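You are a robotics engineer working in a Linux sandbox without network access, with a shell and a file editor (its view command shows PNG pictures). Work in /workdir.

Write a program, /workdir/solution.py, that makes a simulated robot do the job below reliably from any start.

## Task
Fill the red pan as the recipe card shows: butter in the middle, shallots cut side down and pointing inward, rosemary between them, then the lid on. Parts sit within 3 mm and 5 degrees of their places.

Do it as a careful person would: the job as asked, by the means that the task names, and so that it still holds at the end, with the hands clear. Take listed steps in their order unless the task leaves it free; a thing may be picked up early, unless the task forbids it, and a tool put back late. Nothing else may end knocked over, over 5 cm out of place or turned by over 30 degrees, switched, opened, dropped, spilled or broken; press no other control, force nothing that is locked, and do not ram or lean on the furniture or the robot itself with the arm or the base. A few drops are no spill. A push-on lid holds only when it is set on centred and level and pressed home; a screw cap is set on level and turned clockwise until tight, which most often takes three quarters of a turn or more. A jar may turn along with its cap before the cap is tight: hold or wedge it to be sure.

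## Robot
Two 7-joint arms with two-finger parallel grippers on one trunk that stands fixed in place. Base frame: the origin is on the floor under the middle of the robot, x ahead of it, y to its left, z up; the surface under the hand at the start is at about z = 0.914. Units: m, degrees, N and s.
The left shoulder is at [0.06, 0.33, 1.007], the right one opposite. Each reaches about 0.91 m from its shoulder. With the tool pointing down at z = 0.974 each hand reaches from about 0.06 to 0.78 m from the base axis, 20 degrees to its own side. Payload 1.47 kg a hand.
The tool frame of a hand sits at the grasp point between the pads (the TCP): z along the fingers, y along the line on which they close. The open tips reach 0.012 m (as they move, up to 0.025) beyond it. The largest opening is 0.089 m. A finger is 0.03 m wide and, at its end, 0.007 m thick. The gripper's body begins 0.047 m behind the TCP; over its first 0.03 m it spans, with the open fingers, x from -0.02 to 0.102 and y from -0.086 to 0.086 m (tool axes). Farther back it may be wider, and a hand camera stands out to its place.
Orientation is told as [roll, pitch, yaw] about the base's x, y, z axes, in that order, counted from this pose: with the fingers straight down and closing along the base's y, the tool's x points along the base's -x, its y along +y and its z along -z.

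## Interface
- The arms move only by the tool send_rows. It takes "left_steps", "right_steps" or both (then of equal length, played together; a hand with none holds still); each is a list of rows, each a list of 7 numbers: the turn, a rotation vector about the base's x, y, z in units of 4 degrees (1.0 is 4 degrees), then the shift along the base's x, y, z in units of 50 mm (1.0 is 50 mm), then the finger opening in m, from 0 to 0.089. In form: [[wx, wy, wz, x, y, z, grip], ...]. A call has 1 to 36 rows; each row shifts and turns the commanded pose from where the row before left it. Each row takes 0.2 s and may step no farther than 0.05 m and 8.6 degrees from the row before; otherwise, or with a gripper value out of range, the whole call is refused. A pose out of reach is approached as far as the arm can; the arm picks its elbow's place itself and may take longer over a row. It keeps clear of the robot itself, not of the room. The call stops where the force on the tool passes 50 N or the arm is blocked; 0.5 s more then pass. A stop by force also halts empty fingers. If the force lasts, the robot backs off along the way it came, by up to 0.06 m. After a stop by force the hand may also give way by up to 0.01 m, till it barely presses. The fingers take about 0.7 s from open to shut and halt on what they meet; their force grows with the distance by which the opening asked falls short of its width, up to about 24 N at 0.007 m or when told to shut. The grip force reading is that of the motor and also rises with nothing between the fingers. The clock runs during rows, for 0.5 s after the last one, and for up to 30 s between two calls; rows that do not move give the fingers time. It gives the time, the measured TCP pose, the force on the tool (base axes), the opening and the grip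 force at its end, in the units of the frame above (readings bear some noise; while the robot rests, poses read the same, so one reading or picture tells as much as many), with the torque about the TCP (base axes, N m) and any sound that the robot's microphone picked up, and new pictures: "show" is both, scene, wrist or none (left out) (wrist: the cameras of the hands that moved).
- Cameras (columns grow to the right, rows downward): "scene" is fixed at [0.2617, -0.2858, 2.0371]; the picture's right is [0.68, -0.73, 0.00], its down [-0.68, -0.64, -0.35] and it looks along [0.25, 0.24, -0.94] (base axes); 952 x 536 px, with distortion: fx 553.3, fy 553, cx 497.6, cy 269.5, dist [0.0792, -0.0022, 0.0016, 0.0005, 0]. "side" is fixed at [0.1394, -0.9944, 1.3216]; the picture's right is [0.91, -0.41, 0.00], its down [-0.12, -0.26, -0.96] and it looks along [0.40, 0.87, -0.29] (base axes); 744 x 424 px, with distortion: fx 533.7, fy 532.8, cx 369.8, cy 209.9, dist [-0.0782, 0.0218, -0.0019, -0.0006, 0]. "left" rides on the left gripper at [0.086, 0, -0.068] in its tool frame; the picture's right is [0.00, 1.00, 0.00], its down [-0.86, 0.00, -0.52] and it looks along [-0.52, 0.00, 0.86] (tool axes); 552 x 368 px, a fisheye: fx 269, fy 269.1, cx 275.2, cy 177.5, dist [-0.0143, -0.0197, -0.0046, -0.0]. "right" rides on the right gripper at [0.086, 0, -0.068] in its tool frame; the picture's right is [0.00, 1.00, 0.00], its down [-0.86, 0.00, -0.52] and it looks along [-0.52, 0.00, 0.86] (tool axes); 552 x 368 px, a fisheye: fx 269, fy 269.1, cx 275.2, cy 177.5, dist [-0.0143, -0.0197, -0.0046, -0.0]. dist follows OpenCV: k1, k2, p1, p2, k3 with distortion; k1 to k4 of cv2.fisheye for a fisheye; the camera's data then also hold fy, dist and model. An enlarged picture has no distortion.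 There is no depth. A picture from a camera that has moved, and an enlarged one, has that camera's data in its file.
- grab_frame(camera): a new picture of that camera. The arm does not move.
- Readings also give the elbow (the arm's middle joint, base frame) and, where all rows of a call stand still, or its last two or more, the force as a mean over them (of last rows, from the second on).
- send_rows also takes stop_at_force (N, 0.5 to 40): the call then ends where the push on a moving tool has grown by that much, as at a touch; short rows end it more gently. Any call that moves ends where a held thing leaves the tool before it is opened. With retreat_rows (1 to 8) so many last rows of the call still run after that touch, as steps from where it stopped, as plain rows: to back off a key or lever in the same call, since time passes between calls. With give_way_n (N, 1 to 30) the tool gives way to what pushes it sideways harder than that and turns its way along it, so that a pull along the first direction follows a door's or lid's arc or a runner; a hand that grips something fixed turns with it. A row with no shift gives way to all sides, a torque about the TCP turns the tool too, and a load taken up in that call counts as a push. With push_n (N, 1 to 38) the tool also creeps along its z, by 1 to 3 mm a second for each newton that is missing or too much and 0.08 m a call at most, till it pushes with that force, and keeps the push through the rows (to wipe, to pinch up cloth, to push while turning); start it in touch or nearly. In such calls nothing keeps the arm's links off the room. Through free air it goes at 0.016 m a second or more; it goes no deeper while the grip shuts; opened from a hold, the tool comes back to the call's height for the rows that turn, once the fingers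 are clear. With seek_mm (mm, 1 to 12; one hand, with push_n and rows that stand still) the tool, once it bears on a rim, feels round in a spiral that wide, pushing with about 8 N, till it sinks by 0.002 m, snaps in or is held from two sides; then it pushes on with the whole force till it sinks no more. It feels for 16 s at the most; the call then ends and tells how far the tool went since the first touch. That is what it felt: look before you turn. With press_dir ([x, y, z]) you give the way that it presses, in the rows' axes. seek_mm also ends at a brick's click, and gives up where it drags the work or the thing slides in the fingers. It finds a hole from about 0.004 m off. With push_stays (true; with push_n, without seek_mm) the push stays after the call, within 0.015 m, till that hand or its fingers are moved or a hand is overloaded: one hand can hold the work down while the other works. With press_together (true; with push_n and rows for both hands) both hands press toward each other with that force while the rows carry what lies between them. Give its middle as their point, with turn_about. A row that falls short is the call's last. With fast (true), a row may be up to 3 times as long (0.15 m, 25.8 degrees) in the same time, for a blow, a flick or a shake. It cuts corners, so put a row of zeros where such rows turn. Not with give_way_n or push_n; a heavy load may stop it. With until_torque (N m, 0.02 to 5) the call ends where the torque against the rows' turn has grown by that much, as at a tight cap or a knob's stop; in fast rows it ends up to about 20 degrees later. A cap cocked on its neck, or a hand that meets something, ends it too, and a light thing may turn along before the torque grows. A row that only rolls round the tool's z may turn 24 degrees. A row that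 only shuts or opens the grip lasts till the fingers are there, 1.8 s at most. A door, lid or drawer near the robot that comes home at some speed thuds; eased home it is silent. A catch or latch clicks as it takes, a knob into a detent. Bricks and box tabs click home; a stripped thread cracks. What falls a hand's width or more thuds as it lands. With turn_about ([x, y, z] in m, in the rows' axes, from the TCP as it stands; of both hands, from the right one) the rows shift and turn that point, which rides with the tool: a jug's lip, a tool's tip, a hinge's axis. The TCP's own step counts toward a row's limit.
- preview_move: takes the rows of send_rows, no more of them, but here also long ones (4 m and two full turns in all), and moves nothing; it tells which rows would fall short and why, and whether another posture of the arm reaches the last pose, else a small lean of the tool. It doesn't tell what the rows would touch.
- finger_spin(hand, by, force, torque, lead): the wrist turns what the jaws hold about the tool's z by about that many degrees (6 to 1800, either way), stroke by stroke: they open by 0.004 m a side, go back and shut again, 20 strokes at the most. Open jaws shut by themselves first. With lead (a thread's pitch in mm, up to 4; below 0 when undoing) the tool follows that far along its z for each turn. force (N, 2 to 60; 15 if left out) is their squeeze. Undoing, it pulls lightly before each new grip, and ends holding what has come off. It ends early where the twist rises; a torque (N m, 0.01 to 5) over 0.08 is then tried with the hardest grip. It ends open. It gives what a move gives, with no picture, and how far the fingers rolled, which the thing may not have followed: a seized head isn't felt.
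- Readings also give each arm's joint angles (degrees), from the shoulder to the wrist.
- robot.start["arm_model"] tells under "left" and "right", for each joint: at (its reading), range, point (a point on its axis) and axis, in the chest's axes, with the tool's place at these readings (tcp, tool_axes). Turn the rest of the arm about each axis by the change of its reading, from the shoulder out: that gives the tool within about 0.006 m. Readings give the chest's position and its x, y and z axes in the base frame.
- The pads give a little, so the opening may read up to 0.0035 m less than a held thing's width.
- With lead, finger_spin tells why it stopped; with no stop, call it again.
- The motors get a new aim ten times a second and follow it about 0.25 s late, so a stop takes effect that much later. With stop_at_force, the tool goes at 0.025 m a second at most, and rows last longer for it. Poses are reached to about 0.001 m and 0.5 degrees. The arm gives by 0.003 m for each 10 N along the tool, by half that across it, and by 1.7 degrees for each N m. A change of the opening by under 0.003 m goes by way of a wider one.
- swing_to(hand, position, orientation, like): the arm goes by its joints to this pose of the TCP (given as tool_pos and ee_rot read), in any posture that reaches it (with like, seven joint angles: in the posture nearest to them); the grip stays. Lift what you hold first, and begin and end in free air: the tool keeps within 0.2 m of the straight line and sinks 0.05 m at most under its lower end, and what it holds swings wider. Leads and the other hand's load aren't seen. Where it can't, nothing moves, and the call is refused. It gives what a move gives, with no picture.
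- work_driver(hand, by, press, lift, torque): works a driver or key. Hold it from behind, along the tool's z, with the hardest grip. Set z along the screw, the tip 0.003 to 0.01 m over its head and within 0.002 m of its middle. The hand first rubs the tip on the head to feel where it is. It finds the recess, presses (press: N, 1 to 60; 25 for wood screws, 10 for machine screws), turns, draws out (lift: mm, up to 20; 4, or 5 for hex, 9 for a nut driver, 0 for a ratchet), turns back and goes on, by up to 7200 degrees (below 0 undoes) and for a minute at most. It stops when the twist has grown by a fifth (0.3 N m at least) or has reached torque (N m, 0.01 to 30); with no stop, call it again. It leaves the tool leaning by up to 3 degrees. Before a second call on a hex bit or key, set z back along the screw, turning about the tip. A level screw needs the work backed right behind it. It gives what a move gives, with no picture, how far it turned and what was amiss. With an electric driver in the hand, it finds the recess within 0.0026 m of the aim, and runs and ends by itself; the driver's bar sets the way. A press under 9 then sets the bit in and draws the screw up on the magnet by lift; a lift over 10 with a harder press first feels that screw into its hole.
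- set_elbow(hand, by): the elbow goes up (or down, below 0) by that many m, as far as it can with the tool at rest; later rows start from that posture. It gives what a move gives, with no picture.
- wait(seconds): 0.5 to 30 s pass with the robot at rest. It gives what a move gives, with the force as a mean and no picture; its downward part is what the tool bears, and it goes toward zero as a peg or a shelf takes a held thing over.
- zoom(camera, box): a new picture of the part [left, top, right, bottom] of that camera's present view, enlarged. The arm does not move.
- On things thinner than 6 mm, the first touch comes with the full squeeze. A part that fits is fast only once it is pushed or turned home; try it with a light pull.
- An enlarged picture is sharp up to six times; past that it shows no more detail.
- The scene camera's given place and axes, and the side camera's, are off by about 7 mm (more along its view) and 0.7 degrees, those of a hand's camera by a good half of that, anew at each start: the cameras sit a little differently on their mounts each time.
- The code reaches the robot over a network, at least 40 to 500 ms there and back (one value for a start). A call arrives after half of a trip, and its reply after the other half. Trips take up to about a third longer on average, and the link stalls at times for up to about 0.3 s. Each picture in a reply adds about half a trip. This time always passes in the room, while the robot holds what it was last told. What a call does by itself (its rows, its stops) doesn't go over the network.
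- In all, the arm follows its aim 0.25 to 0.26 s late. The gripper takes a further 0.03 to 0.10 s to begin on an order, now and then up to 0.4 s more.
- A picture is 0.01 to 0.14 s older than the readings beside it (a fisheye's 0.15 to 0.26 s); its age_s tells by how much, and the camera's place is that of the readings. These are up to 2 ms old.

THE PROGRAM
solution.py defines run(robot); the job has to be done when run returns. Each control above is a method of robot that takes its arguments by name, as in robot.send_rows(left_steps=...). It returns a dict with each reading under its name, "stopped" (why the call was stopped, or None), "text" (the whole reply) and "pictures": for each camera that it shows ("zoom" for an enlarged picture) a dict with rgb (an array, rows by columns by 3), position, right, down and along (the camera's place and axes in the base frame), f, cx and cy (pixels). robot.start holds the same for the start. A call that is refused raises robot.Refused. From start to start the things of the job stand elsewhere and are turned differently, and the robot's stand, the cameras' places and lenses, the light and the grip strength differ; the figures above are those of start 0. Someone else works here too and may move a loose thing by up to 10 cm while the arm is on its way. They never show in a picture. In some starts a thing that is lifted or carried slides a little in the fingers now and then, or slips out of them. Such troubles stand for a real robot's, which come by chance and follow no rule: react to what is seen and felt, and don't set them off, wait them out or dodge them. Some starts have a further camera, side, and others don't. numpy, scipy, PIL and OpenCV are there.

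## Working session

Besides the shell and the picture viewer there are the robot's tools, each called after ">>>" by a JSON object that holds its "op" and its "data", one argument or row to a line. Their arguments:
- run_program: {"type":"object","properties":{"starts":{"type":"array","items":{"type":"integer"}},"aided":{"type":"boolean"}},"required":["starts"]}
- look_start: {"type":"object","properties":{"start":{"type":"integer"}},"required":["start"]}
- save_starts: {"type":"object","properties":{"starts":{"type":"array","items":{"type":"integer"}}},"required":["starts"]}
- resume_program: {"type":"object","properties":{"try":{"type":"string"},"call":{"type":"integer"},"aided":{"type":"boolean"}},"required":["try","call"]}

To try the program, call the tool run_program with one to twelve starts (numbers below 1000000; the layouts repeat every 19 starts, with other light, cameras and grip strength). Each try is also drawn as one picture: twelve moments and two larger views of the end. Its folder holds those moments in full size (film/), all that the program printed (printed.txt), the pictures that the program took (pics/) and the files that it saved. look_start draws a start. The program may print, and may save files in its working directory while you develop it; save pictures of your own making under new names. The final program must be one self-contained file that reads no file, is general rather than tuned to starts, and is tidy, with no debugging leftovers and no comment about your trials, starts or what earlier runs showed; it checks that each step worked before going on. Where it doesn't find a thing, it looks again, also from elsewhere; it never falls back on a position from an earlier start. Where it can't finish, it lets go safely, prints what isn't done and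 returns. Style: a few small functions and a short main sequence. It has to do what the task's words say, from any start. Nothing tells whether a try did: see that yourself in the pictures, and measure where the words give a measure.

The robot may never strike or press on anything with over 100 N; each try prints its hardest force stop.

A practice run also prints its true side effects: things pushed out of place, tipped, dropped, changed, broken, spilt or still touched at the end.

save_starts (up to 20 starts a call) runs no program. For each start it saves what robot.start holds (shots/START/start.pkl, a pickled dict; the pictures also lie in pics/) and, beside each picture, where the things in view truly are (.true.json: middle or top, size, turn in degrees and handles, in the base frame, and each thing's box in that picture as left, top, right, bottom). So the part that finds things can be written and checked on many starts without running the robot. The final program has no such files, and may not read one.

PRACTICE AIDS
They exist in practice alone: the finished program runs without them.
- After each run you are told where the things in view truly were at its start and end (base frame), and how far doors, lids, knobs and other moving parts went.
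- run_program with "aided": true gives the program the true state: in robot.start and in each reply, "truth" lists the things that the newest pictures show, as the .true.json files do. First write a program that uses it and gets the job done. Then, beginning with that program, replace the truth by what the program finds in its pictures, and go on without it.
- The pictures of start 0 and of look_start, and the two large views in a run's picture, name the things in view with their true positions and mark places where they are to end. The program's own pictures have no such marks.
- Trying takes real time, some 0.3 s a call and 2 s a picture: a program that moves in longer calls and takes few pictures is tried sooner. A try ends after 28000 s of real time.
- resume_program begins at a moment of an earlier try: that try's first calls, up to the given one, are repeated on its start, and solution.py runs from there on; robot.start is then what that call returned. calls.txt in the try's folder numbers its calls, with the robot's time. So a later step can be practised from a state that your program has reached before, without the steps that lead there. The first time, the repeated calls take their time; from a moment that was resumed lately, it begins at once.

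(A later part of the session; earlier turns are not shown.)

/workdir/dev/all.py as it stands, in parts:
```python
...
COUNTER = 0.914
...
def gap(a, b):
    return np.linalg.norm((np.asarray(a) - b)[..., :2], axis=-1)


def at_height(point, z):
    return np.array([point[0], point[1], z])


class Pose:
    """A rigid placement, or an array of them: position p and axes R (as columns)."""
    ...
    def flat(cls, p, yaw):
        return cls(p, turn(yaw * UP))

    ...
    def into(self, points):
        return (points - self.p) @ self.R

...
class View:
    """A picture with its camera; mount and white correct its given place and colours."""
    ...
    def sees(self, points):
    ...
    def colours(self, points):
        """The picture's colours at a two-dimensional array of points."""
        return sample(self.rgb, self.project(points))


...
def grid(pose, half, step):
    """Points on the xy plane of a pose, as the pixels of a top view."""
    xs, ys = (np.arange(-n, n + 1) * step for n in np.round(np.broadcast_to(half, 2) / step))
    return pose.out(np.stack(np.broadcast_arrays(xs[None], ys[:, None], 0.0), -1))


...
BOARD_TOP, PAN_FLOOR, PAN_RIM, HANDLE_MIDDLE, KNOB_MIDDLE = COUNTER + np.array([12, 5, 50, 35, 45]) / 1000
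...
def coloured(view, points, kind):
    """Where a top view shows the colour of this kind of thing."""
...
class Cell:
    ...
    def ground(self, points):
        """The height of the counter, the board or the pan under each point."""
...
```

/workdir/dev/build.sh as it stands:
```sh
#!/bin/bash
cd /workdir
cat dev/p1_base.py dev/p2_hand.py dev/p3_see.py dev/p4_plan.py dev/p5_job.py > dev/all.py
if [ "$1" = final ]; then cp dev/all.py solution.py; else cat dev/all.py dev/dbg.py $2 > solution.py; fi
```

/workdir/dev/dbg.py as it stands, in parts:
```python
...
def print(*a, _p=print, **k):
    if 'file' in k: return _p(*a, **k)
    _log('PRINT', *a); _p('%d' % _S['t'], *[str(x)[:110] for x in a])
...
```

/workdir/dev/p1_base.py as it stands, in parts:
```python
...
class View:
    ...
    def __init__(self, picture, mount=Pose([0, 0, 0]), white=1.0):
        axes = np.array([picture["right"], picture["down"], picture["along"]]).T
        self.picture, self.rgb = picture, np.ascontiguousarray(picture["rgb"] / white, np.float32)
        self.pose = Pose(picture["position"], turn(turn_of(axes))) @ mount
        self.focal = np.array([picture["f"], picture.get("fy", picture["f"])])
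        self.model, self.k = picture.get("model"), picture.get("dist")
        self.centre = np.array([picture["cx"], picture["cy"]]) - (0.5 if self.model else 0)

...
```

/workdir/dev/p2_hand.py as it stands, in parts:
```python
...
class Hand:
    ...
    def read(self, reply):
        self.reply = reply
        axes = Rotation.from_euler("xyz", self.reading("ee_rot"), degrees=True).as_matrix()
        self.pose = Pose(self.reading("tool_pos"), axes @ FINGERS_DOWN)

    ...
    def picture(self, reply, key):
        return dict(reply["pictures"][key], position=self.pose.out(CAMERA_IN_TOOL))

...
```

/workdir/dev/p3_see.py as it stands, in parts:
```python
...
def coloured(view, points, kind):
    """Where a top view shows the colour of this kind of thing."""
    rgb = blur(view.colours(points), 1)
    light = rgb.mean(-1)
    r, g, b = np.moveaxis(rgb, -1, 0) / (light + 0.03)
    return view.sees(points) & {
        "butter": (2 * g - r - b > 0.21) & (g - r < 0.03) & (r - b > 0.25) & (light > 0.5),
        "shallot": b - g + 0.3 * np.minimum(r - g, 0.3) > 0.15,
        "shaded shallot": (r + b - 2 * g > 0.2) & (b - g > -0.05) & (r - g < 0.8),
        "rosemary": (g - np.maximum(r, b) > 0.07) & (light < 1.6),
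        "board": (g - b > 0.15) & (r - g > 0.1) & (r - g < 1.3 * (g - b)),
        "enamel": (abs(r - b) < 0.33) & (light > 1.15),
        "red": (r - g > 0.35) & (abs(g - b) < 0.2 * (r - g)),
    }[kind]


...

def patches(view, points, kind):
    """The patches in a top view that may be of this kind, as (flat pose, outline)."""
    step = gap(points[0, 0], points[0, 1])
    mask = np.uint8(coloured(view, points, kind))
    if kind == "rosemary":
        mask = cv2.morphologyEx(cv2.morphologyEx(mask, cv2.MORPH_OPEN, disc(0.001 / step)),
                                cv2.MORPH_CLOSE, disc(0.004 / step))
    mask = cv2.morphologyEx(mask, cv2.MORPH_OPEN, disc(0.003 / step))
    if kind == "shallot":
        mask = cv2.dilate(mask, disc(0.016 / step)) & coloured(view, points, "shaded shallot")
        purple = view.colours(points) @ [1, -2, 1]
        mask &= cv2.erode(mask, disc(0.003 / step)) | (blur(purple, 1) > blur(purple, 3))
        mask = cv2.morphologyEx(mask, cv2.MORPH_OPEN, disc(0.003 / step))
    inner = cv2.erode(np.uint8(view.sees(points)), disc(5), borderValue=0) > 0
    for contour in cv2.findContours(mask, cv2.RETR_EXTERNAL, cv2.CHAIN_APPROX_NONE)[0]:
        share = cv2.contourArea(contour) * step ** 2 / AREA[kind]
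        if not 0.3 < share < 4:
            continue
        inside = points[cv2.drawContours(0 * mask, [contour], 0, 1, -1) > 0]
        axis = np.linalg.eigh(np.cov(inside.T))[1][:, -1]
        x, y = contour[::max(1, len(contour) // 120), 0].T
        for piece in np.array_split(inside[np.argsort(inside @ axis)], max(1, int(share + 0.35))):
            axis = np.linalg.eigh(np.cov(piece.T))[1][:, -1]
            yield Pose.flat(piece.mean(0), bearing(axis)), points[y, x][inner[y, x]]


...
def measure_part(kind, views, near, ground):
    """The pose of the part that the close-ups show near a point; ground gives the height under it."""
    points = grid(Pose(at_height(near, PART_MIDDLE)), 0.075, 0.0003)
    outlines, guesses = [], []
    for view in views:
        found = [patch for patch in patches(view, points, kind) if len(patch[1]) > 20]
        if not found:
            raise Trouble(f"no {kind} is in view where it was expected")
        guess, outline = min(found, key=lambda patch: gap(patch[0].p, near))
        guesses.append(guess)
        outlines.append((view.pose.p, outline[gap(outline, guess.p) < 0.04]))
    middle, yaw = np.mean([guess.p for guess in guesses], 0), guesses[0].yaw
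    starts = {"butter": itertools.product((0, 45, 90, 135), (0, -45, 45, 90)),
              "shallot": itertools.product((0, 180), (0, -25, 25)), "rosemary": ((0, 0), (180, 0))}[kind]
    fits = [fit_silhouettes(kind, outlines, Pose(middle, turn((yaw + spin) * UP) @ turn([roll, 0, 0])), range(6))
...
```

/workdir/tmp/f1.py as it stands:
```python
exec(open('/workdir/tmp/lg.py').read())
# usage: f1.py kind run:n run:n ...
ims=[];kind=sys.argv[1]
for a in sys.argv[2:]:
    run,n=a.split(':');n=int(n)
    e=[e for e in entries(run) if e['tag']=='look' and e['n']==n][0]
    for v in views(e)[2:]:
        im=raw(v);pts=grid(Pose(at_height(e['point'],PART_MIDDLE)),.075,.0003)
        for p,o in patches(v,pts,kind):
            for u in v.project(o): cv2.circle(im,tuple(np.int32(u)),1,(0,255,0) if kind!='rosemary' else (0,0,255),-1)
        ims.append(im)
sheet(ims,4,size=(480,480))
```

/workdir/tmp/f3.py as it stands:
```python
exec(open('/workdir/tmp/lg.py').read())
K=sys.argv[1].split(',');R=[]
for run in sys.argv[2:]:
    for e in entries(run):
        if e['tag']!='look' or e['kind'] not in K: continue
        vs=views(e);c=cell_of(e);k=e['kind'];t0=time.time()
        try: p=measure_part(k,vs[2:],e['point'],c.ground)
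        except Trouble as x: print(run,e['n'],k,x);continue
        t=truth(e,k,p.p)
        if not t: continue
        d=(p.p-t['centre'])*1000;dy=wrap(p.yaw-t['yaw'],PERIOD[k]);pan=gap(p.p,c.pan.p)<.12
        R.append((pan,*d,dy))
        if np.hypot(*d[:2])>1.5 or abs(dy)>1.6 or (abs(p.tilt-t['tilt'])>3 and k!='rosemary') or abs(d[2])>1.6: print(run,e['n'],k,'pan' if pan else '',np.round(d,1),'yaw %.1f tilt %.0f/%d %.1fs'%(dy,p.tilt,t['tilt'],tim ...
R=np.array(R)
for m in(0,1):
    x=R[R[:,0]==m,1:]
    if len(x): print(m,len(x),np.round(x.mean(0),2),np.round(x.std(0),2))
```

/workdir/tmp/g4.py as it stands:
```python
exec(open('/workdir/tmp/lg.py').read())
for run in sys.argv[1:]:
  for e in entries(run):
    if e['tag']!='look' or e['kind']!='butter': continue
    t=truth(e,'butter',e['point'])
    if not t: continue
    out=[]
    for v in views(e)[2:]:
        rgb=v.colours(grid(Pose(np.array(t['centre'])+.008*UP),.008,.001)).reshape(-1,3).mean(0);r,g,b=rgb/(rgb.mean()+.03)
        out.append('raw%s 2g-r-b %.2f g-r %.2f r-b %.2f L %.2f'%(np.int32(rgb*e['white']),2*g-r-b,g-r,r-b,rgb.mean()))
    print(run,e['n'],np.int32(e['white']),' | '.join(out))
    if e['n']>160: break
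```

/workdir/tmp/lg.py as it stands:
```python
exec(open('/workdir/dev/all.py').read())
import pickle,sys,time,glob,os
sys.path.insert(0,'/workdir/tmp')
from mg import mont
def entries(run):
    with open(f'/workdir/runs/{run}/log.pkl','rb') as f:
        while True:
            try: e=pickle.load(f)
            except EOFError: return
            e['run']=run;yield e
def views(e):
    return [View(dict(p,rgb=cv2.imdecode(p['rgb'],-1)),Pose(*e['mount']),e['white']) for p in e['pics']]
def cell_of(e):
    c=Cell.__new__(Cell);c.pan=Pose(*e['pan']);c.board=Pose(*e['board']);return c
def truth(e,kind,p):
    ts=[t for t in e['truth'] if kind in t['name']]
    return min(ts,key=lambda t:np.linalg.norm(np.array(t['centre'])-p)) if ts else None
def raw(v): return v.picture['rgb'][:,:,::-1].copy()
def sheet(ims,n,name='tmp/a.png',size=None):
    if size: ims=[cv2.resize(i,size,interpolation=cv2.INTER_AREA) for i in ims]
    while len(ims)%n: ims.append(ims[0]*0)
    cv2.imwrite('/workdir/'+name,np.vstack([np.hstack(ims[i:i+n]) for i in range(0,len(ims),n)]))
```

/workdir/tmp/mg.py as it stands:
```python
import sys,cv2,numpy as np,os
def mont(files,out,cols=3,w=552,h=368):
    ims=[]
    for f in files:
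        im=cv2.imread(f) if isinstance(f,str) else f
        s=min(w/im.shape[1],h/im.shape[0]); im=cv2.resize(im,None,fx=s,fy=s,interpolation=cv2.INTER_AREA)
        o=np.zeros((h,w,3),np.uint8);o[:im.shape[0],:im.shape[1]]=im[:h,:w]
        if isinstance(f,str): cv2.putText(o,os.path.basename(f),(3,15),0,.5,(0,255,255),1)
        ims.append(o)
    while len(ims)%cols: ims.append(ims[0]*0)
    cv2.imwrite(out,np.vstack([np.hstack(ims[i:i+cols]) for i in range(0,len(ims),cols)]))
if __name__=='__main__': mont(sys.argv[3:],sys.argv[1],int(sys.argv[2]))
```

```bash
cd /workdir; head -60 runs/011_start47/log.txt; ls runs/011_start47 shots shots/0
```

```text
  13.5 #8 overview [0.556, -0.183, 0.954] [0.522, 0.108, 0.92] right
  79.5 #30   rim [-2.3, 1.8]
  79.5 #30 survey pan [0.5597, -0.1752, 0.919] -125.3 ([-0.2, -0.4, 0.0], -125.0) board err [-0.1, 0.2, 0.0] yaw -0.0 tilt 0/0 cpu 58
  79.5 #30     butter [0.431, 0.236, 0.93] False err [3.4, -5.6, 2.0] yaw 3.1 tilt 0/27
  79.5 #30     shallot [0.639, 0.142, 0.93] False err [0.3, -2.2, -5.0] yaw -178.2 tilt 0/0
  79.5 #30     shallot [0.58, 0.049, 0.93] False err [-0.4, -2.0, -5.0] yaw -175.3 tilt 0/0
  79.5 #30     shallot [0.396, 0.125, 0.93] False err [-2.8, 2.0, -5.0] yaw -178.1 tilt 0/0
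  79.5 #30     shallot [0.516, 0.256, 0.93] False err [-2.3, -5.5, 7.0] yaw 179.4 tilt 0/0
  79.5 #30     shallot [0.494, 0.176, 0.93] False err [-3.0, 2.3, -5.0] yaw 179.1 tilt 0/0
  79.5 #30     rosemary [0.656, 0.048, 0.93] False err [1.6, 1.4, -4.0] yaw 0.9 tilt 0/0
  79.5 #30     rosemary [0.618, 0.236, 0.93] False err [-0.7, -6.6, 1.0] yaw -165.2 tilt 0/19
 119.7 #36 PRINT butter: no butter is in view where it was expected; looking again
 179.7 #60   rim [-3.0, 2.9]
 179.7 #60 survey pan [0.5597, -0.1753, 0.919] -125.3 ([-0.2, -0.5, 0.0], -125.0) board err [-0.4, 0.4, 0.0] yaw -0.1 tilt 0/0 cpu 94
 179.7 #60     butter [0.432, 0.236, 0.93] False err [4.2, -5.6, 2.0] yaw -7.4 tilt 0/27
 179.7 #60     shallot [0.639, 0.142, 0.93] False err [-0.1, -1.8, -5.0] yaw 6.6 tilt 0/0
 179.7 #60     shallot [0.397, 0.126, 0.93] False err [-2.1, 2.6, -5.0] yaw 154.5 tilt 0/0
 179.7 #60     shallot [0.579, 0.049, 0.93] False err [-0.6, -1.8, -5.0] yaw -172.4 tilt 0/0
 179.7 #60     shallot [0.494, 0.176, 0.93] False err [-3.4, 2.3, -5.0] yaw -179.6 tilt 0/0
 179.7 #60     shallot [0.513, 0.259, 0.93] False err [-4.7, -3.4, 7.0] yaw -178.6 tilt 0/0
 179.7 #60     rosemary [0.656, 0.048, 0.93] False err [1.8, 0.8, -4.0] yaw -0.2 tilt 0/0
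 179.7 #60     rosemary [0.619, 0.24, 0.93] False err [-0.2, -3.4, 1.0] yaw -164.8 tilt 0/19
 221.9 #67 PRINT butter: no butter is in view where it was expected; looking again
 284.3 #91   rim [-0.0, 3.2]
 284.3 #91 survey pan [0.5597, -0.1751, 0.919] -125.3 ([-0.3, -0.3, 0.0], -125.0) board err [-0.2, 0.1, 0.0] yaw 0.1 tilt 0/0 cpu 132
 284.3 #91     butter [0.431, 0.237, 0.93] False err [3.1, -5.2, 2.0] yaw 18.0 tilt 0/27
 284.3 #91     shallot [0.639, 0.141, 0.93] False err [0.2, -2.9, -5.0] yaw 178.1 tilt 0/0
 284.3 #91     shallot [0.58, 0.049, 0.93] False err [-0.4, -2.1, -5.0] yaw -177.4 tilt 0/0
 284.3 #91     shallot [0.516, 0.254, 0.93] False err [-1.9, -7.8, 7.0] yaw 178.1 tilt 0/0
 284.3 #91     shallot [0.494, 0.176, 0.93] False err [-3.0, 2.3, -5.0] yaw 177.8 tilt 0/0
 284.3 #91     shallot [0.399, 0.126, 0.93] False err [-0.2, 2.6, -5.0] yaw 144.8 tilt 0/0
 284.3 #91     rosemary [0.655, 0.049, 0.93] False err [1.1, 1.9, -4.0] yaw 0.6 tilt 0/0
 284.3 #91     rosemary [0.618, 0.239, 0.93] False err [-0.5, -4.1, 1.0] yaw 10.9 tilt 0/19
 323.0 #97 PRINT butter: no butter is in view where it was expected; looking again
 384.1 #121   rim [-2.9, 2.9]
 384.1 #121 survey pan [0.5598, -0.1752, 0.919] -125.3 ([-0.1, -0.4, 0.0], -125.0) board err [-0.1, 0.4, 0.0] yaw 0.0 tilt 0/0 cpu 170
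 384.1 #121     butter [0.434, 0.238, 0.93] False err [6.2, -3.8, 2.0] yaw 7.2 tilt 0/27
 384.1 #121     shallot [0.639, 0.142, 0.93] False err [0.3, -2.0, -5.0] yaw -176.8 tilt 0/0
 384.1 #121     shallot [0.58, 0.049, 0.93] False err [-0.3, -1.7, -5.0] yaw -177.0 tilt 0/0
 384.1 #121     shallot [0.494, 0.176, 0.93] False err [-2.7, 2.5, -5.0] yaw 179.7 tilt 0/0
 384.1 #121     shallot [0.396, 0.126, 0.93] False err [-3.0, 2.6, -5.0] yaw 176.4 tilt 0/0
 384.1 #121     shallot [0.518, 0.259, 0.93] False err [-0.2, -2.7, 7.0] yaw 179.0 tilt 0/0
 384.1 #121     rosemary [0.619, 0.24, 0.93] False err [-0.1, -3.1, 1.0] yaw 8.2 tilt 0/19
 384.1 #121     rosemary [0.655, 0.048, 0.93] False err [1.2, 1.2, -4.0] yaw 0.5 tilt 0/0
 427.1 #129 inspect butter [0.4272, 0.2425, 0.9266] -167.6 tilt 31 err [-0.8, 0.5, -1.4] yaw 0.4 tilt 31/27
 427.1 #130 CARRY Lb~ lean 21/10 twist -65/21 spin 90 pitch -10 roll -0 at [0.0, -0.8, -4.4] w 28/40 goal [0.4899, 0.0804, 0.9345] -98.9
 448.1 #138   took left p[0.4265, 0.2499, 0.9462] tw-65 lean21 j7 -88 w28.6 g16.1 F[0.4, -0.1, 0.3] d[0.1, -0.0, 0.2] r[0.2, 0.3, -0.2]
 452.4 #139   over left p[0.4939, 0.0786, 1.0153] tw21 lean10 j7 21 w28.6 g16.2 F[-0.1, 0.3, -0.6]
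 463.4 #145   stopped send_rows stopped in row 9 (left hand): the force on the tool changed by as much as was asked; the commanded pose now lies on the row's line, as far along as th
 463.4 #145   down left p[0.4945, 0.0793, 0.955] tw21 lean10 j7 21 w28.6 g16.1 F[0.2, -0.7, 1.1] d[1.0, -0.5, 0.0] r[0.0, 0.1, 0.2]
 478.3 #155 PRINT butter: no butter is in view where it was expected; looking again
 537.0 #179   rim [0.0, 3.1]
 537.0 #179 survey pan [0.5598, -0.1751, 0.919] -125.3 ([-0.1, -0.3, 0.0], -125.0) board err [-0.2, 0.4, 0.0] yaw -0.0 tilt 0/0 cpu 211
 537.0 #179     butter [0.493, 0.082, 0.93] False err [0.7, 2.1, -4.0] yaw -7.4 tilt 0/0
 537.0 #179     shallot [0.64, 0.142, 0.93] False err [0.7, -2.3, -5.0] yaw 2.3 tilt 0/0
 537.0 #179     shallot [0.396, 0.125, 0.93] False err [-2.9, 2.1, -5.0] yaw 178.3 tilt 0/0
 537.0 #179     shallot [0.579, 0.049, 0.93] False err [-0.5, -2.0, -5.0] yaw -172.6 tilt 0/0
 537.0 #179     shallot [0.513, 0.255, 0.93] False err [-5.1, -6.5, 7.0] yaw -177.3 tilt 0/0
 537.0 #179     shallot [0.494, 0.176, 0.93] False err [-3.2, 2.2, -5.0] yaw -178.7 tilt 0/0
 537.0 #179     rosemary [0.654, 0.049, 0.93] False err [0.3, 2.2, -4.0] yaw 0.9 tilt 0/0
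runs/011_start47:
calls.txt
film
film.png
log.pkl
log.txt
pics
printed.txt
solution.py

shots:
0
1
10
11
12
13
14
15
16
17
18
2
3
4
5
6
7
8
9

shots/0:
pics
start.pkl
```

```bash
cd /workdir; export OMP_NUM_THREADS=1; cat > tmp/h1.py <<'E'
exec(open('/workdir/tmp/lg.py').read())
ims=[]
for run in sys.argv[1:]:
  k=0
  for e in entries(run):
    if e['tag']!='look' or e['kind']!='butter': continue
    ims+= [raw(v) for v in views(e)[2:]];k+=1
    if k>=12: break
sheet(ims,6,size=(300,300))
E
python3 tmp/h1.py 011_start47; python3 tmp/g4.py 011_start47 011_start38 011_start39 011_start40 011_start41 011_start42 011_start43 011_start44 011_start45 011_start46 011_start48 011_start49
```

```text
011_start47 36 [95 91 85] raw[251 250 205] 2g-r-b 0.16 g-r 0.04 r-b 0.09 L 2.59 | raw[254 254 205] 2g-r-b 0.18 g-r 0.04 r-b 0.10 L 2.62
011_start47 67 [95 91 85] raw[253 253 231] 2g-r-b 0.06 g-r 0.04 r-b -0.02 L 2.72 | raw[254 254 219] 2g-r-b 0.12 g-r 0.04 r-b 0.04 L 2.68
011_start47 97 [95 91 85] raw[241 238 182] 2g-r-b 0.21 g-r 0.03 r-b 0.16 L 2.43 | raw[254 254 200] 2g-r-b 0.20 g-r 0.04 r-b 0.12 L 2.60
011_start47 129 [128 123 117] raw[243 239 203] 2g-r-b 0.14 g-r 0.03 r-b 0.08 L 1.85 | raw[224 222 189] 2g-r-b 0.15 g-r 0.04 r-b 0.08 L 1.72
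011_start47 155 [95 91 85] raw[254 254 169] 2g-r-b 0.36 g-r 0.04 r-b 0.27 L 2.48 | raw[254 254 163] 2g-r-b 0.39 g-r 0.04 r-b 0.30 L 2.46
011_start47 185 [95 91 85] raw[254 253 155] 2g-r-b 0.43 g-r 0.04 r-b 0.35 L 2.42 | raw[250 235 149] 2g-r-b 0.32 g-r -0.03 r-b 0.37 L 2.32
011_start38 38 [112 105 101] raw[238 213 134] 2g-r-b 0.32 g-r -0.05 r-b 0.43 L 1.83 | raw[227 200 116] 2g-r-b 0.36 g-r -0.07 r-b 0.51 L 1.69
011_start38 63 [88 82 79] raw[198 171  98] 2g-r-b 0.35 g-r -0.09 r-b 0.53 L 1.85 | raw[187 161  92] 2g-r-b 0.35 g-r -0.09 r-b 0.54 L 1.75
011_start38 472 [88 82 79] raw[171 147  83] 2g-r-b 0.36 g-r -0.09 r-b 0.54 L 1.59 | raw[193 166  95] 2g-r-b 0.35 g-r -0.09 r-b 0.54 L 1.80
011_start39 36 [100  96  93] raw[217 192 115] 2g-r-b 0.34 g-r -0.09 r-b 0.51 L 1.80 | raw[231 205 125] 2g-r-b 0.32 g-r -0.08 r-b 0.49 L 1.92
011_start39 81 [100  96  93] raw[212 188 113] 2g-r-b 0.33 g-r -0.09 r-b 0.51 L 1.76 | raw[195 172 103] 2g-r-b 0.34 g-r -0.09 r-b 0.51 L 1.61
011_start39 105 [100  96  93] raw[201 178 108] 2g-r-b 0.32 g-r -0.09 r-b 0.50 L 1.67 | raw[194 171  99] 2g-r-b 0.35 g-r -0.09 r-b 0.53 L 1.60
011_start39 584 [100  96  93] raw[198 175 106] 2g-r-b 0.32 g-r -0.09 r-b 0.50 L 1.64 | raw[204 180 105] 2g-r-b 0.35 g-r -0.09 r-b 0.53 L 1.68
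011_start40 36 [78 80 84] raw[165 153  98] 2g-r-b 0.33 g-r -0.10 r-b 0.53 L 1.73 | raw[175 163 104] 2g-r-b 0.33 g-r -0.10 r-b 0.53 L 1.83
011_start40 63 [78 80 84] raw[157 146  93] 2g-r-b 0.33 g-r -0.10 r-b 0.53 L 1.64 | raw[157 146  91] 2g-r-b 0.34 g-r -0.10 r-b 0.55 L 1.64
011_start40 590 [78 80 84] raw[162 151  96] 2g-r-b 0.33 g-r -0.10 r-b 0.53 L 1.70 | raw[178 165 104] 2g-r-b 0.34 g-r -0.10 r-b 0.54 L 1.86
011_start41 36 [73 66 59] raw[224 193 104] 2g-r-b 0.38 g-r -0.06 r-b 0.50 L 2.58 | raw[222 191 102] 2g-r-b 0.38 g-r -0.06 r-b 0.51 L 2.55
011_start41 61 [73 66 59] raw[182 154  81] 2g-r-b 0.37 g-r -0.08 r-b 0.54 L 2.07 | raw[185 156  81] 2g-r-b 0.37 g-r -0.09 r-b 0.55 L 2.09
011_start41 421 [73 66 59] raw[191 161  86] 2g-r-b 0.37 g-r -0.08 r-b 0.53 L 2.16 | raw[201 170  89] 2g-r-b 0.37 g-r -0.09 r-b 0.55 L 2.27
011_start42 38 [94 89 85] raw[242 223 152] 2g-r-b 0.28 g-r -0.02 r-b 0.33 L 2.28 | raw[245 218 127] 2g-r-b 0.36 g-r -0.07 r-b 0.49 L 2.18
011_start42 66 [81 78 74] raw[173 153  90] 2g-r-b 0.33 g-r -0.09 r-b 0.51 L 1.77 | raw[162 143  81] 2g-r-b 0.36 g-r -0.09 r-b 0.54 L 1.64
011_start42 404 [81 78 74] raw[171 151  89] 2g-r-b 0.33 g-r -0.09 r-b 0.51 L 1.75 | raw[177 156  88] 2g-r-b 0.35 g-r -0.09 r-b 0.54 L 1.79
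011_start43 36 [65 64 59] raw[177 161  89] 2g-r-b 0.36 g-r -0.09 r-b 0.54 L 2.23 | raw[170 154  85] 2g-r-b 0.36 g-r -0.09 r-b 0.54 L 2.14
011_start43 63 [65 64 59] raw[153 137  75] 2g-r-b 0.36 g-r -0.10 r-b 0.55 L 1.91 | raw[157 141  76] 2g-r-b 0.37 g-r -0.10 r-b 0.57 L 1.96
011_start43 438 [65 64 59] raw[158 143  78] 2g-r-b 0.36 g-r -0.10 r-b 0.55 L 1.99 | raw[152 137  74] 2g-r-b 0.37 g-r -0.10 r-b 0.57 L 1.90
011_start44 36 [86 82 78] raw[224 196 113] 2g-r-b 0.34 g-r -0.09 r-b 0.53 L 2.15 | raw[224 196 117] 2g-r-b 0.32 g-r -0.09 r-b 0.50 L 2.16
011_start44 61 [86 82 78] raw[203 176 101] 2g-r-b 0.34 g-r -0.10 r-b 0.53 L 1.93 | raw[216 188 109] 2g-r-b 0.33 g-r -0.10 r-b 0.52 L 2.06
011_start44 579 [86 82 78] raw[202 176 101] 2g-r-b 0.34 g-r -0.10 r-b 0.53 L 1.93 | raw[215 187 109] 2g-r-b 0.33 g-r -0.09 r-b 0.52 L 2.06
011_start45 36 [76 74 71] raw[199 182 110] 2g-r-b 0.34 g-r -0.07 r-b 0.48 L 2.21 | raw[179 162  93] 2g-r-b 0.37 g-r -0.08 r-b 0.53 L 1.95
011_start45 63 [76 74 71] raw[159 143  84] 2g-r-b 0.32 g-r -0.10 r-b 0.52 L 1.74 | raw[174 156  89] 2g-r-b 0.34 g-r -0.10 r-b 0.55 L 1.88
011_start45 612 [76 74 71] raw[174 156  93] 2g-r-b 0.32 g-r -0.10 r-b 0.51 L 1.91 | raw[166 149  85] 2g-r-b 0.35 g-r -0.10 r-b 0.55 L 1.80
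011_start46 36 [98 93 91] raw[220 195 116] 2g-r-b 0.34 g-r -0.09 r-b 0.52 L 1.86 | raw[213 189 119] 2g-r-b 0.31 g-r -0.08 r-b 0.47 L 1.83
011_start46 65 [98 93 91] raw[228 202 121] 2g-r-b 0.34 g-r -0.09 r-b 0.51 L 1.93 | raw[224 198 122] 2g-r-b 0.32 g-r -0.09 r-b 0.49 L 1.91
011_start46 92 [98 93 91] raw[191 167  98] 2g-r-b 0.34 g-r -0.10 r-b 0.54 L 1.60 | raw[254 227 135] 2g-r-b 0.36 g-r -0.08 r-b 0.51 L 2.16
011_start46 543 [98 93 91] raw[211 184 108] 2g-r-b 0.34 g-r -0.10 r-b 0.54 L 1.77 | raw[231 202 120] 2g-r-b 0.33 g-r -0.10 r-b 0.53 L 1.94
011_start48 36 [119 110  99] raw[251 221 125] 2g-r-b 0.36 g-r -0.05 r-b 0.46 L 1.79 | raw[254 231 133] 2g-r-b 0.38 g-r -0.02 r-b 0.42 L 1.86
011_start48 63 [119 110  99] raw[251 217 120] 2g-r-b 0.34 g-r -0.08 r-b 0.50 L 1.76 | raw[253 223 126] 2g-r-b 0.35 g-r -0.05 r-b 0.46 L 1.81
011_start48 391 [119 110  99] raw[254 222 123] 2g-r-b 0.36 g-r -0.06 r-b 0.48 L 1.80 | raw[254 236 134] 2g-r-b 0.41 g-r 0.00 r-b 0.41 L 1.87
011_start49 38 [107  98  91] raw[219 186 102] 2g-r-b 0.37 g-r -0.08 r-b 0.54 L 1.69 | raw[217 184 102] 2g-r-b 0.37 g-r -0.08 r-b 0.53 L 1.68
011_start49 65 [87 87 86] raw[175 161  96] 2g-r-b 0.35 g-r -0.09 r-b 0.54 L 1.66 | raw[194 179 109] 2g-r-b 0.33 g-r -0.09 r-b 0.52 L 1.85
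011_start49 92 [87 87 86] raw[171 157  92] 2g-r-b 0.35 g-r -0.10 r-b 0.54 L 1.61 | raw[201 184 110] 2g-r-b 0.35 g-r -0.10 r-b 0.54 L 1.90
011_start49 547 [87 87 86] raw[175 161  95] 2g-r-b 0.35 g-r -0.10 r-b 0.54 L 1.65 | raw[190 175 103] 2g-r-b 0.35 g-r -0.10 r-b 0.54 L 1.80
```

View /workdir/tmp/a.png

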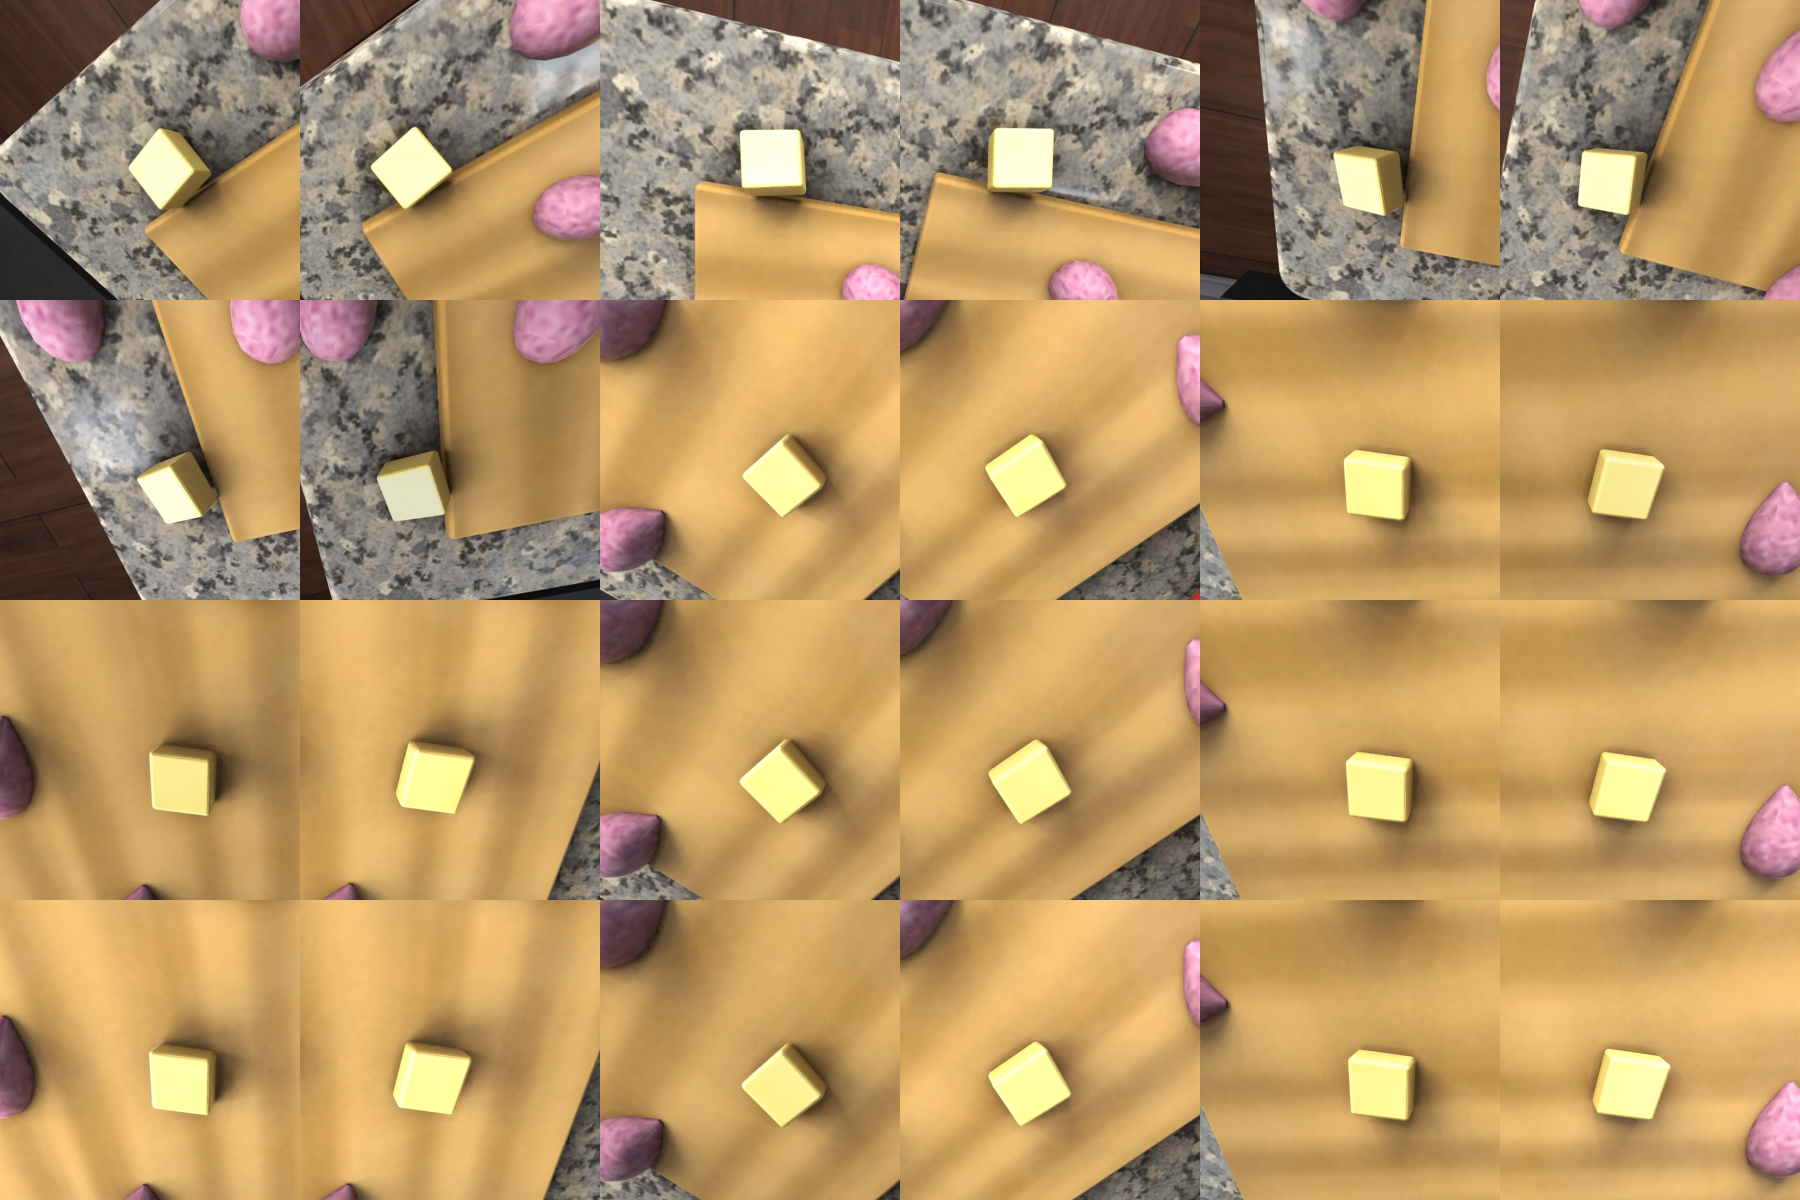

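```bash
cd /workdir; export OMP_NUM_THREADS=1; cat > tmp/h2.py <<'E'
exec(open('/workdir/tmp/lg.py').read())
for run in sys.argv[1:]:
  best=None;bb=None
  for e in entries(run):
    c=cell_of(e)
    if e['tag']=='sweep' and e['n']<31: continue
    for v in views(e):
        P=grid(Pose(at_height(c.pan.p,PAN_FLOOR)),.1,.004);m=v.sees(P)&(gap(P,c.pan.p)<.1)&coloured(v,P,'enamel')
        if m.sum()>50:
            x=v.colours(P)[m]*e['white'];x=x[x[:,1]>=np.percentile(x[:,1],90)].mean(0)
            if best is None or x[1]>best[0][1]: best=(x,e['white'],e['n'])
        P=grid(Pose(at_height(c.board.p,BOARD_TOP),c.board.R),(.1,.13),.004);m=v.sees(P)&coloured(v,P,'board')
        if m.sum()>300:
            x=v.colours(P)[m]*e['white'];x=x[x[:,1]>=np.percentile(x[:,1],70)];x=np.median(x,0)
            if bb is None or x[1]>bb[0][1]: bb=(x,e['white'],e['n'])
  def f(b):
    if b is None: return '-'
    rgb=b[0]/b[1];r,g,bl=rgb/(rgb.mean()+.03);return 'raw%s g-b %.2f r-g %.2f #%d'%(np.int32(b[0]),g-bl,r-g,b[2])
  print(run,'enamel',f(best),'| board',f(bb))
E
python3 tmp/h2.py $(ls runs | grep '^01[01]_')
```

```text
010_start0 enamel raw[246 221 196] g-b 0.05 r-g 0.03 #506 | board raw[232 182 115] g-b 0.33 r-g 0.19 #506
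010_start1 enamel raw[185 175 153] g-b 0.08 r-g 0.02 #375 | board raw[192 156 102] g-b 0.32 r-g 0.19 #67
010_start6 enamel raw[224 205 186] g-b 0.04 r-g 0.02 #36 | board raw[254 202 133] g-b 0.34 r-g 0.14 #100
010_start7 enamel raw[247 239 226] g-b 0.02 r-g -0.00 #306 | board raw[225 184 125] g-b 0.30 r-g 0.18 #212
011_start38 enamel raw[220 209 195] g-b 0.03 r-g -0.02 #69 | board raw[209 168 111] g-b 0.32 r-g 0.17 #38
011_start39 enamel raw[238 228 216] g-b 0.03 r-g -0.00 #614 | board raw[197 164 123] g-b 0.23 r-g 0.15 #339
011_start40 enamel raw[198 201 209] g-b 0.01 r-g -0.00 #648 | board raw[177 146 110] g-b 0.26 r-g 0.16 #71
011_start41 enamel raw[169 154 134] g-b 0.03 r-g -0.00 #505 | board raw[202 157  93] g-b 0.35 r-g 0.18 #473
011_start42 enamel raw[180 176 165] g-b 0.02 r-g -0.02 #484 | board raw[207 165 108] g-b 0.32 r-g 0.19 #169
011_start43 enamel raw[151 143 113] g-b 0.15 r-g 0.04 #69 | board raw[193 159 100] g-b 0.32 r-g 0.19 #104
011_start44 enamel raw[242 233 222] g-b 0.01 r-g -0.02 #191 | board raw[245 201 137] g-b 0.29 r-g 0.16 #431
011_start45 enamel raw[198 192 183] g-b 0.01 r-g 0.00 #206 | board raw[182 157 107] g-b 0.32 r-g 0.17 #302
011_start46 enamel raw[243 231 219] g-b 0.03 r-g 0.01 #166 | board raw[221 183 133] g-b 0.26 r-g 0.16 #482
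011_start47 enamel raw[240 222 181] g-b 0.13 r-g 0.04 #329 | board raw[248 199 122] g-b 0.35 r-g 0.21 #239
011_start48 enamel raw[254 253 248] g-b -0.09 r-g -0.07 #36 | board raw[231 186 121] g-b 0.28 r-g 0.16 #234
011_start49 enamel raw[212 213 208] g-b 0.02 r-g -0.01 #510 | board raw[189 149 100] g-b 0.29 r-g 0.16 #468
```

```bash
cd /workdir; export OMP_NUM_THREADS=1; python3 - <<'E'
import re
p='dev/p3_see.py';s=open(p).read()
s=s.replace('''    return view.sees(points) & {
        "butter": (2 * g - r - b > 0.21) & (g - r < 0.03) & (r - b > 0.25) & (light > 0.5),
''','''    yellow, washed_out = 2 * g - r - b, (abs(g - r - 0.02) < 0.06) & (light > 1.5)
    yellow = yellow > max(0.21, np.percentile(yellow[::4, ::4], 75) + 0.05)
    return view.sees(points) & {
        "butter": yellow & (g - r < 0.03) & (r - b > 0.25) & (light > 0.5) | washed_out & (g - b > 0.22),
        "glare": washed_out & (g - b > 0.02),
''')
s=s.replace('''def patches(view, points, kind):
    """The patches in a top view that may be of this kind, as (flat pose, outline)."""
    step = gap(points[0, 0], points[0, 1])
    mask = np.uint8(coloured(view, points, kind))
''','''def patches(view, points, kind, glare=False):
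    """The patches in a top view that may be of this kind, as (flat pose, outline); glare may count too."""
    step = gap(points[0, 0], points[0, 1])
    mask = np.uint8(coloured(view, points, kind) | (glare and coloured(view, points, "glare")))
''')
s=s.replace('''    outlines, guesses = [], []
    for view in views:
        found = [patch for patch in patches(view, points, kind) if len(patch[1]) > 20]
''','''    outlines, guesses, glare = [], [], kind == "butter" and ground(near) in (COUNTER, BOARD_TOP)
    for view in views:
        found = [patch for patch in patches(view, points, kind, glare) if len(patch[1]) > 20]
''')
open(p,'w').write(s)
p='tmp/f3.py';s=open(p).read()
s=s.replace("        vs=views(e);","        vs=views(e);G=float(os.environ.get('GAIN',1))\n        if G!=1: vs=[View(dict(v.picture,rgb=np.uint8(np.minimum(v.picture['rgb']*G,254))),Pose(*e['mount']),e['white']*G) for v in vs]\n        ")
open(p,'w').write(s)
E
bash dev/build.sh; R=$(ls runs | grep '^01[01]_'); (python3 tmp/f3.py butter $R > tmp/o1.txt &  GAIN=1.15 python3 tmp/f3.py butter $R > tmp/o2.txt; wait); cat tmp/o1.txt; echo; cat tmp/o2.txt
```

```text
011_start47 67 butter  [ 0.3  0.5 -0.1] yaw -0.2 tilt 22/27 3.6s
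0 32 [-0.02 -0.01  0.4   0.12] [0.37 0.35 0.37 0.31]
1 26 [ 0.05 -0.22  0.5   0.14] [0.41 0.33 0.   0.27]

010_start0 38 butter no butter is in view where it was expected
011_start47 36 butter no butter is in view where it was expected
011_start47 67 butter no butter is in view where it was expected
011_start47 97 butter the pictures of the butter do not agree
011_start47 129 butter  [-0.9  0.1 -2.4] yaw 1.2 tilt 37/27 3.0s
011_start47 305 butter the pictures of the butter do not agree
011_start47 395 butter  [-1.1 -0.4 -0.5] yaw -2.2 tilt 10/0 3.7s
011_start48 36 butter no butter is in view where it was expected
011_start48 63 butter no butter is in view where it was expected
011_start48 391 butter no butter is in view where it was expected
0 26 [-0.09 -0.08  0.32  0.11] [0.42 0.31 0.59 0.58]
1 24 [ 0.07 -0.19  0.5   0.11] [0.42 0.32 0.   0.27]
```

```bash
cd /workdir; export OMP_NUM_THREADS=1; python3 - <<'E'
p='dev/p3_see.py';s=open(p).read()
s=s.replace('''    yellow, washed_out = 2 * g - r - b, (abs(g - r - 0.02) < 0.06) & (light > 1.5)
    yellow = yellow > max(0.21, np.percentile(yellow[::4, ::4], 75) + 0.05)
''','''    yellow = 2 * g - r - b > max(0.21, np.percentile((2 * g - r - b)[::4, ::4], 75) + 0.05)
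    washed_out = (abs(g - r - 0.02) < 0.06) & (light > 1.5) | ((rgb * view.white)[..., 1] > 238)
''')
s=s.replace('''"glare": washed_out & (g - b > 0.02),''','''"glare": washed_out & (g - b > -0.04),''')
open(p,'w').write(s)
p='dev/p1_base.py';s=open(p).read()
s=s.replace('''        self.picture, self.rgb = picture, np.ascontiguousarray(picture["rgb"] / white, np.float32)
''','''        self.picture, self.white = picture, white
        self.rgb = np.ascontiguousarray(picture["rgb"] / white, np.float32)
''')
open(p,'w').write(s)
E
bash dev/build.sh; R=$(ls runs | grep '^01[01]_'); (python3 tmp/f3.py butter $R > tmp/o1.txt &  GAIN=1.15 python3 tmp/f3.py butter $R > tmp/o2.txt; wait); cat tmp/o1.txt; echo; cat tmp/o2.txt
```

```text
011_start47 67 butter the pictures of the butter do not agree
011_start47 97 butter the pictures of the butter do not agree
0 30 [-0.04 -0.04  0.4   0.13] [0.37 0.35 0.35 0.32]
1 26 [ 0.05 -0.22  0.5   0.14] [0.41 0.33 0.   0.27]

011_start47 67 butter the pictures of the butter do not agree
011_start47 97 butter the pictures of the butter do not agree
011_start47 129 butter  [-0.9  0.1 -2.4] yaw 0.9 tilt 37/27 3.7s
011_start47 305 butter the pictures of the butter do not agree
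0 29 [-0.03 -0.04  0.37  0.15] [0.39 0.34 0.53 0.37]
1 26 [ 0.04 -0.23  0.5   0.12] [0.42 0.34 0.   0.26]
```

```bash
cd /workdir; export OMP_NUM_THREADS=1; python3 - <<'E'
p='dev/p3_see.py';s=open(p).read()
s=s.replace('''    washed_out = (abs(g - r - 0.02) < 0.06) & (light > 1.5) | ((rgb * view.white)[..., 1] > 238)
''','''    saturated = (rgb * view.white)[..., 1] > 238
    washed_out = saturated | (abs(g - r - 0.02) < 0.06) & (light > 1.5)
''')
s=s.replace('''"glare": washed_out & (g - b > -0.04),''','''"glare": washed_out & (g - b > np.where(saturated, -0.08, 0.03)),''')
open(p,'w').write(s)
E
bash dev/build.sh; R=$(ls runs | grep '^01[01]_'); (python3 tmp/f3.py butter $R > tmp/o1.txt &  GAIN=1.15 python3 tmp/f3.py butter $R > tmp/o2.txt; wait); cat tmp/o1.txt; echo; cat tmp/o2.txt; python3 tmp/f1.py butter 011_start47:36 011_start47:67 011_start47:97 011_start47:129 011_start47:155 011_start47:305
```

```text
011_start47 67 butter  [0.1 0.7 0.5] yaw -0.3 tilt 23/27 4.1s
0 32 [-0.03 -0.01  0.42  0.11] [0.37 0.36 0.36 0.31]
1 26 [ 0.05 -0.22  0.5   0.14] [0.41 0.33 0.   0.27]

011_start47 67 butter  [0.3 0.3 0. ] yaw -0.1 tilt 22/27 3.8s
011_start47 97 butter  [0.2 0.3 0.8] yaw 0.4 tilt 31/27 5.1s
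011_start47 129 butter  [-0.6  0.3 -1.6] yaw 0.4 tilt 31/27 4.4s
0 32 [ 0.   -0.03  0.39  0.14] [0.36 0.34 0.39 0.34]
1 26 [ 0.04 -0.23  0.5   0.12] [0.42 0.34 0.   0.26]
```

```bash
cd /workdir; export OMP_NUM_THREADS=1; cat > tmp/h3.py <<'E'
exec(open('/workdir/tmp/lg.py').read())
ims=[]
for a in sys.argv[1:]:
  run,n=a.split(':')
  for e in entries(run):
    if e['tag']!='look' or e['kind']!='rosemary' or (n and e['n']!=int(n)): continue
    t=truth(e,'rosemary',e['point'])
    if not t: continue
    P=Pose.flat(t['centre'],t['yaw']);pts=grid(P,(.042,.012),.0001)
    for v in views(e)[2:]:
        im=np.uint8(np.clip(v.colours(pts)*e['white']*1.3,0,255))[:,:,::-1].copy()
        l=P.into(v.pose.p)
        cv2.putText(im,'%s %d r%d view %.0f along %.0f'%(run[-2:],e['n'],t['tilt'],np.degrees(np.arctan2(l[1],l[2])),np.degrees(np.arctan2(l[0],np.hypot(l[1],l[2])))),(10,20),0,.6,(0,0,255),2)
        ims.append(im)
sheet(ims[:12],2)
E
python3 tmp/h3.py 011_start38: ; grep -c . runs/011_start38/log.txt; ls tmp
```

```text
161
A.txt
B.txt
a.png
a1.py
a2.py
a3.py
a4.py
a5.py
a6.py
a7.py
a8.py
a9.py
b.png
b1.py
b2.py
b3.py
c.png
c1.py
c2.py
c3.py
c4.py
c5.py
c6.py
cal0.py
cal1.py
card.png
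cardall.py
cards.png
collect.py
d1.py
d2.py
d3.py
e1.py
e2.py
e3.py
explib.py
f1.py
f2.py
f3.py
fake.py
g1.py
g2.py
g3.py
g4.py
g5.py
g6.py
g7.py
h1.py
h2.py
h3.py
lay.png
lay.py
ld.py
lg.py
m0.png
m12.png
m16.png
m4.png
m8.png
mg.py
mont.py
mountA1.pkl
mountA12.pkl
mountA14.pkl
mountA16.pkl
mountA2.pkl
mountA26.pkl
mountA30.pkl
mountA4.pkl
mountA8.pkl
mountA9.pkl
o1.txt
o2.txt
r6.png
r7.png
r8.png
ra.png
rect.py
tr.sh
```

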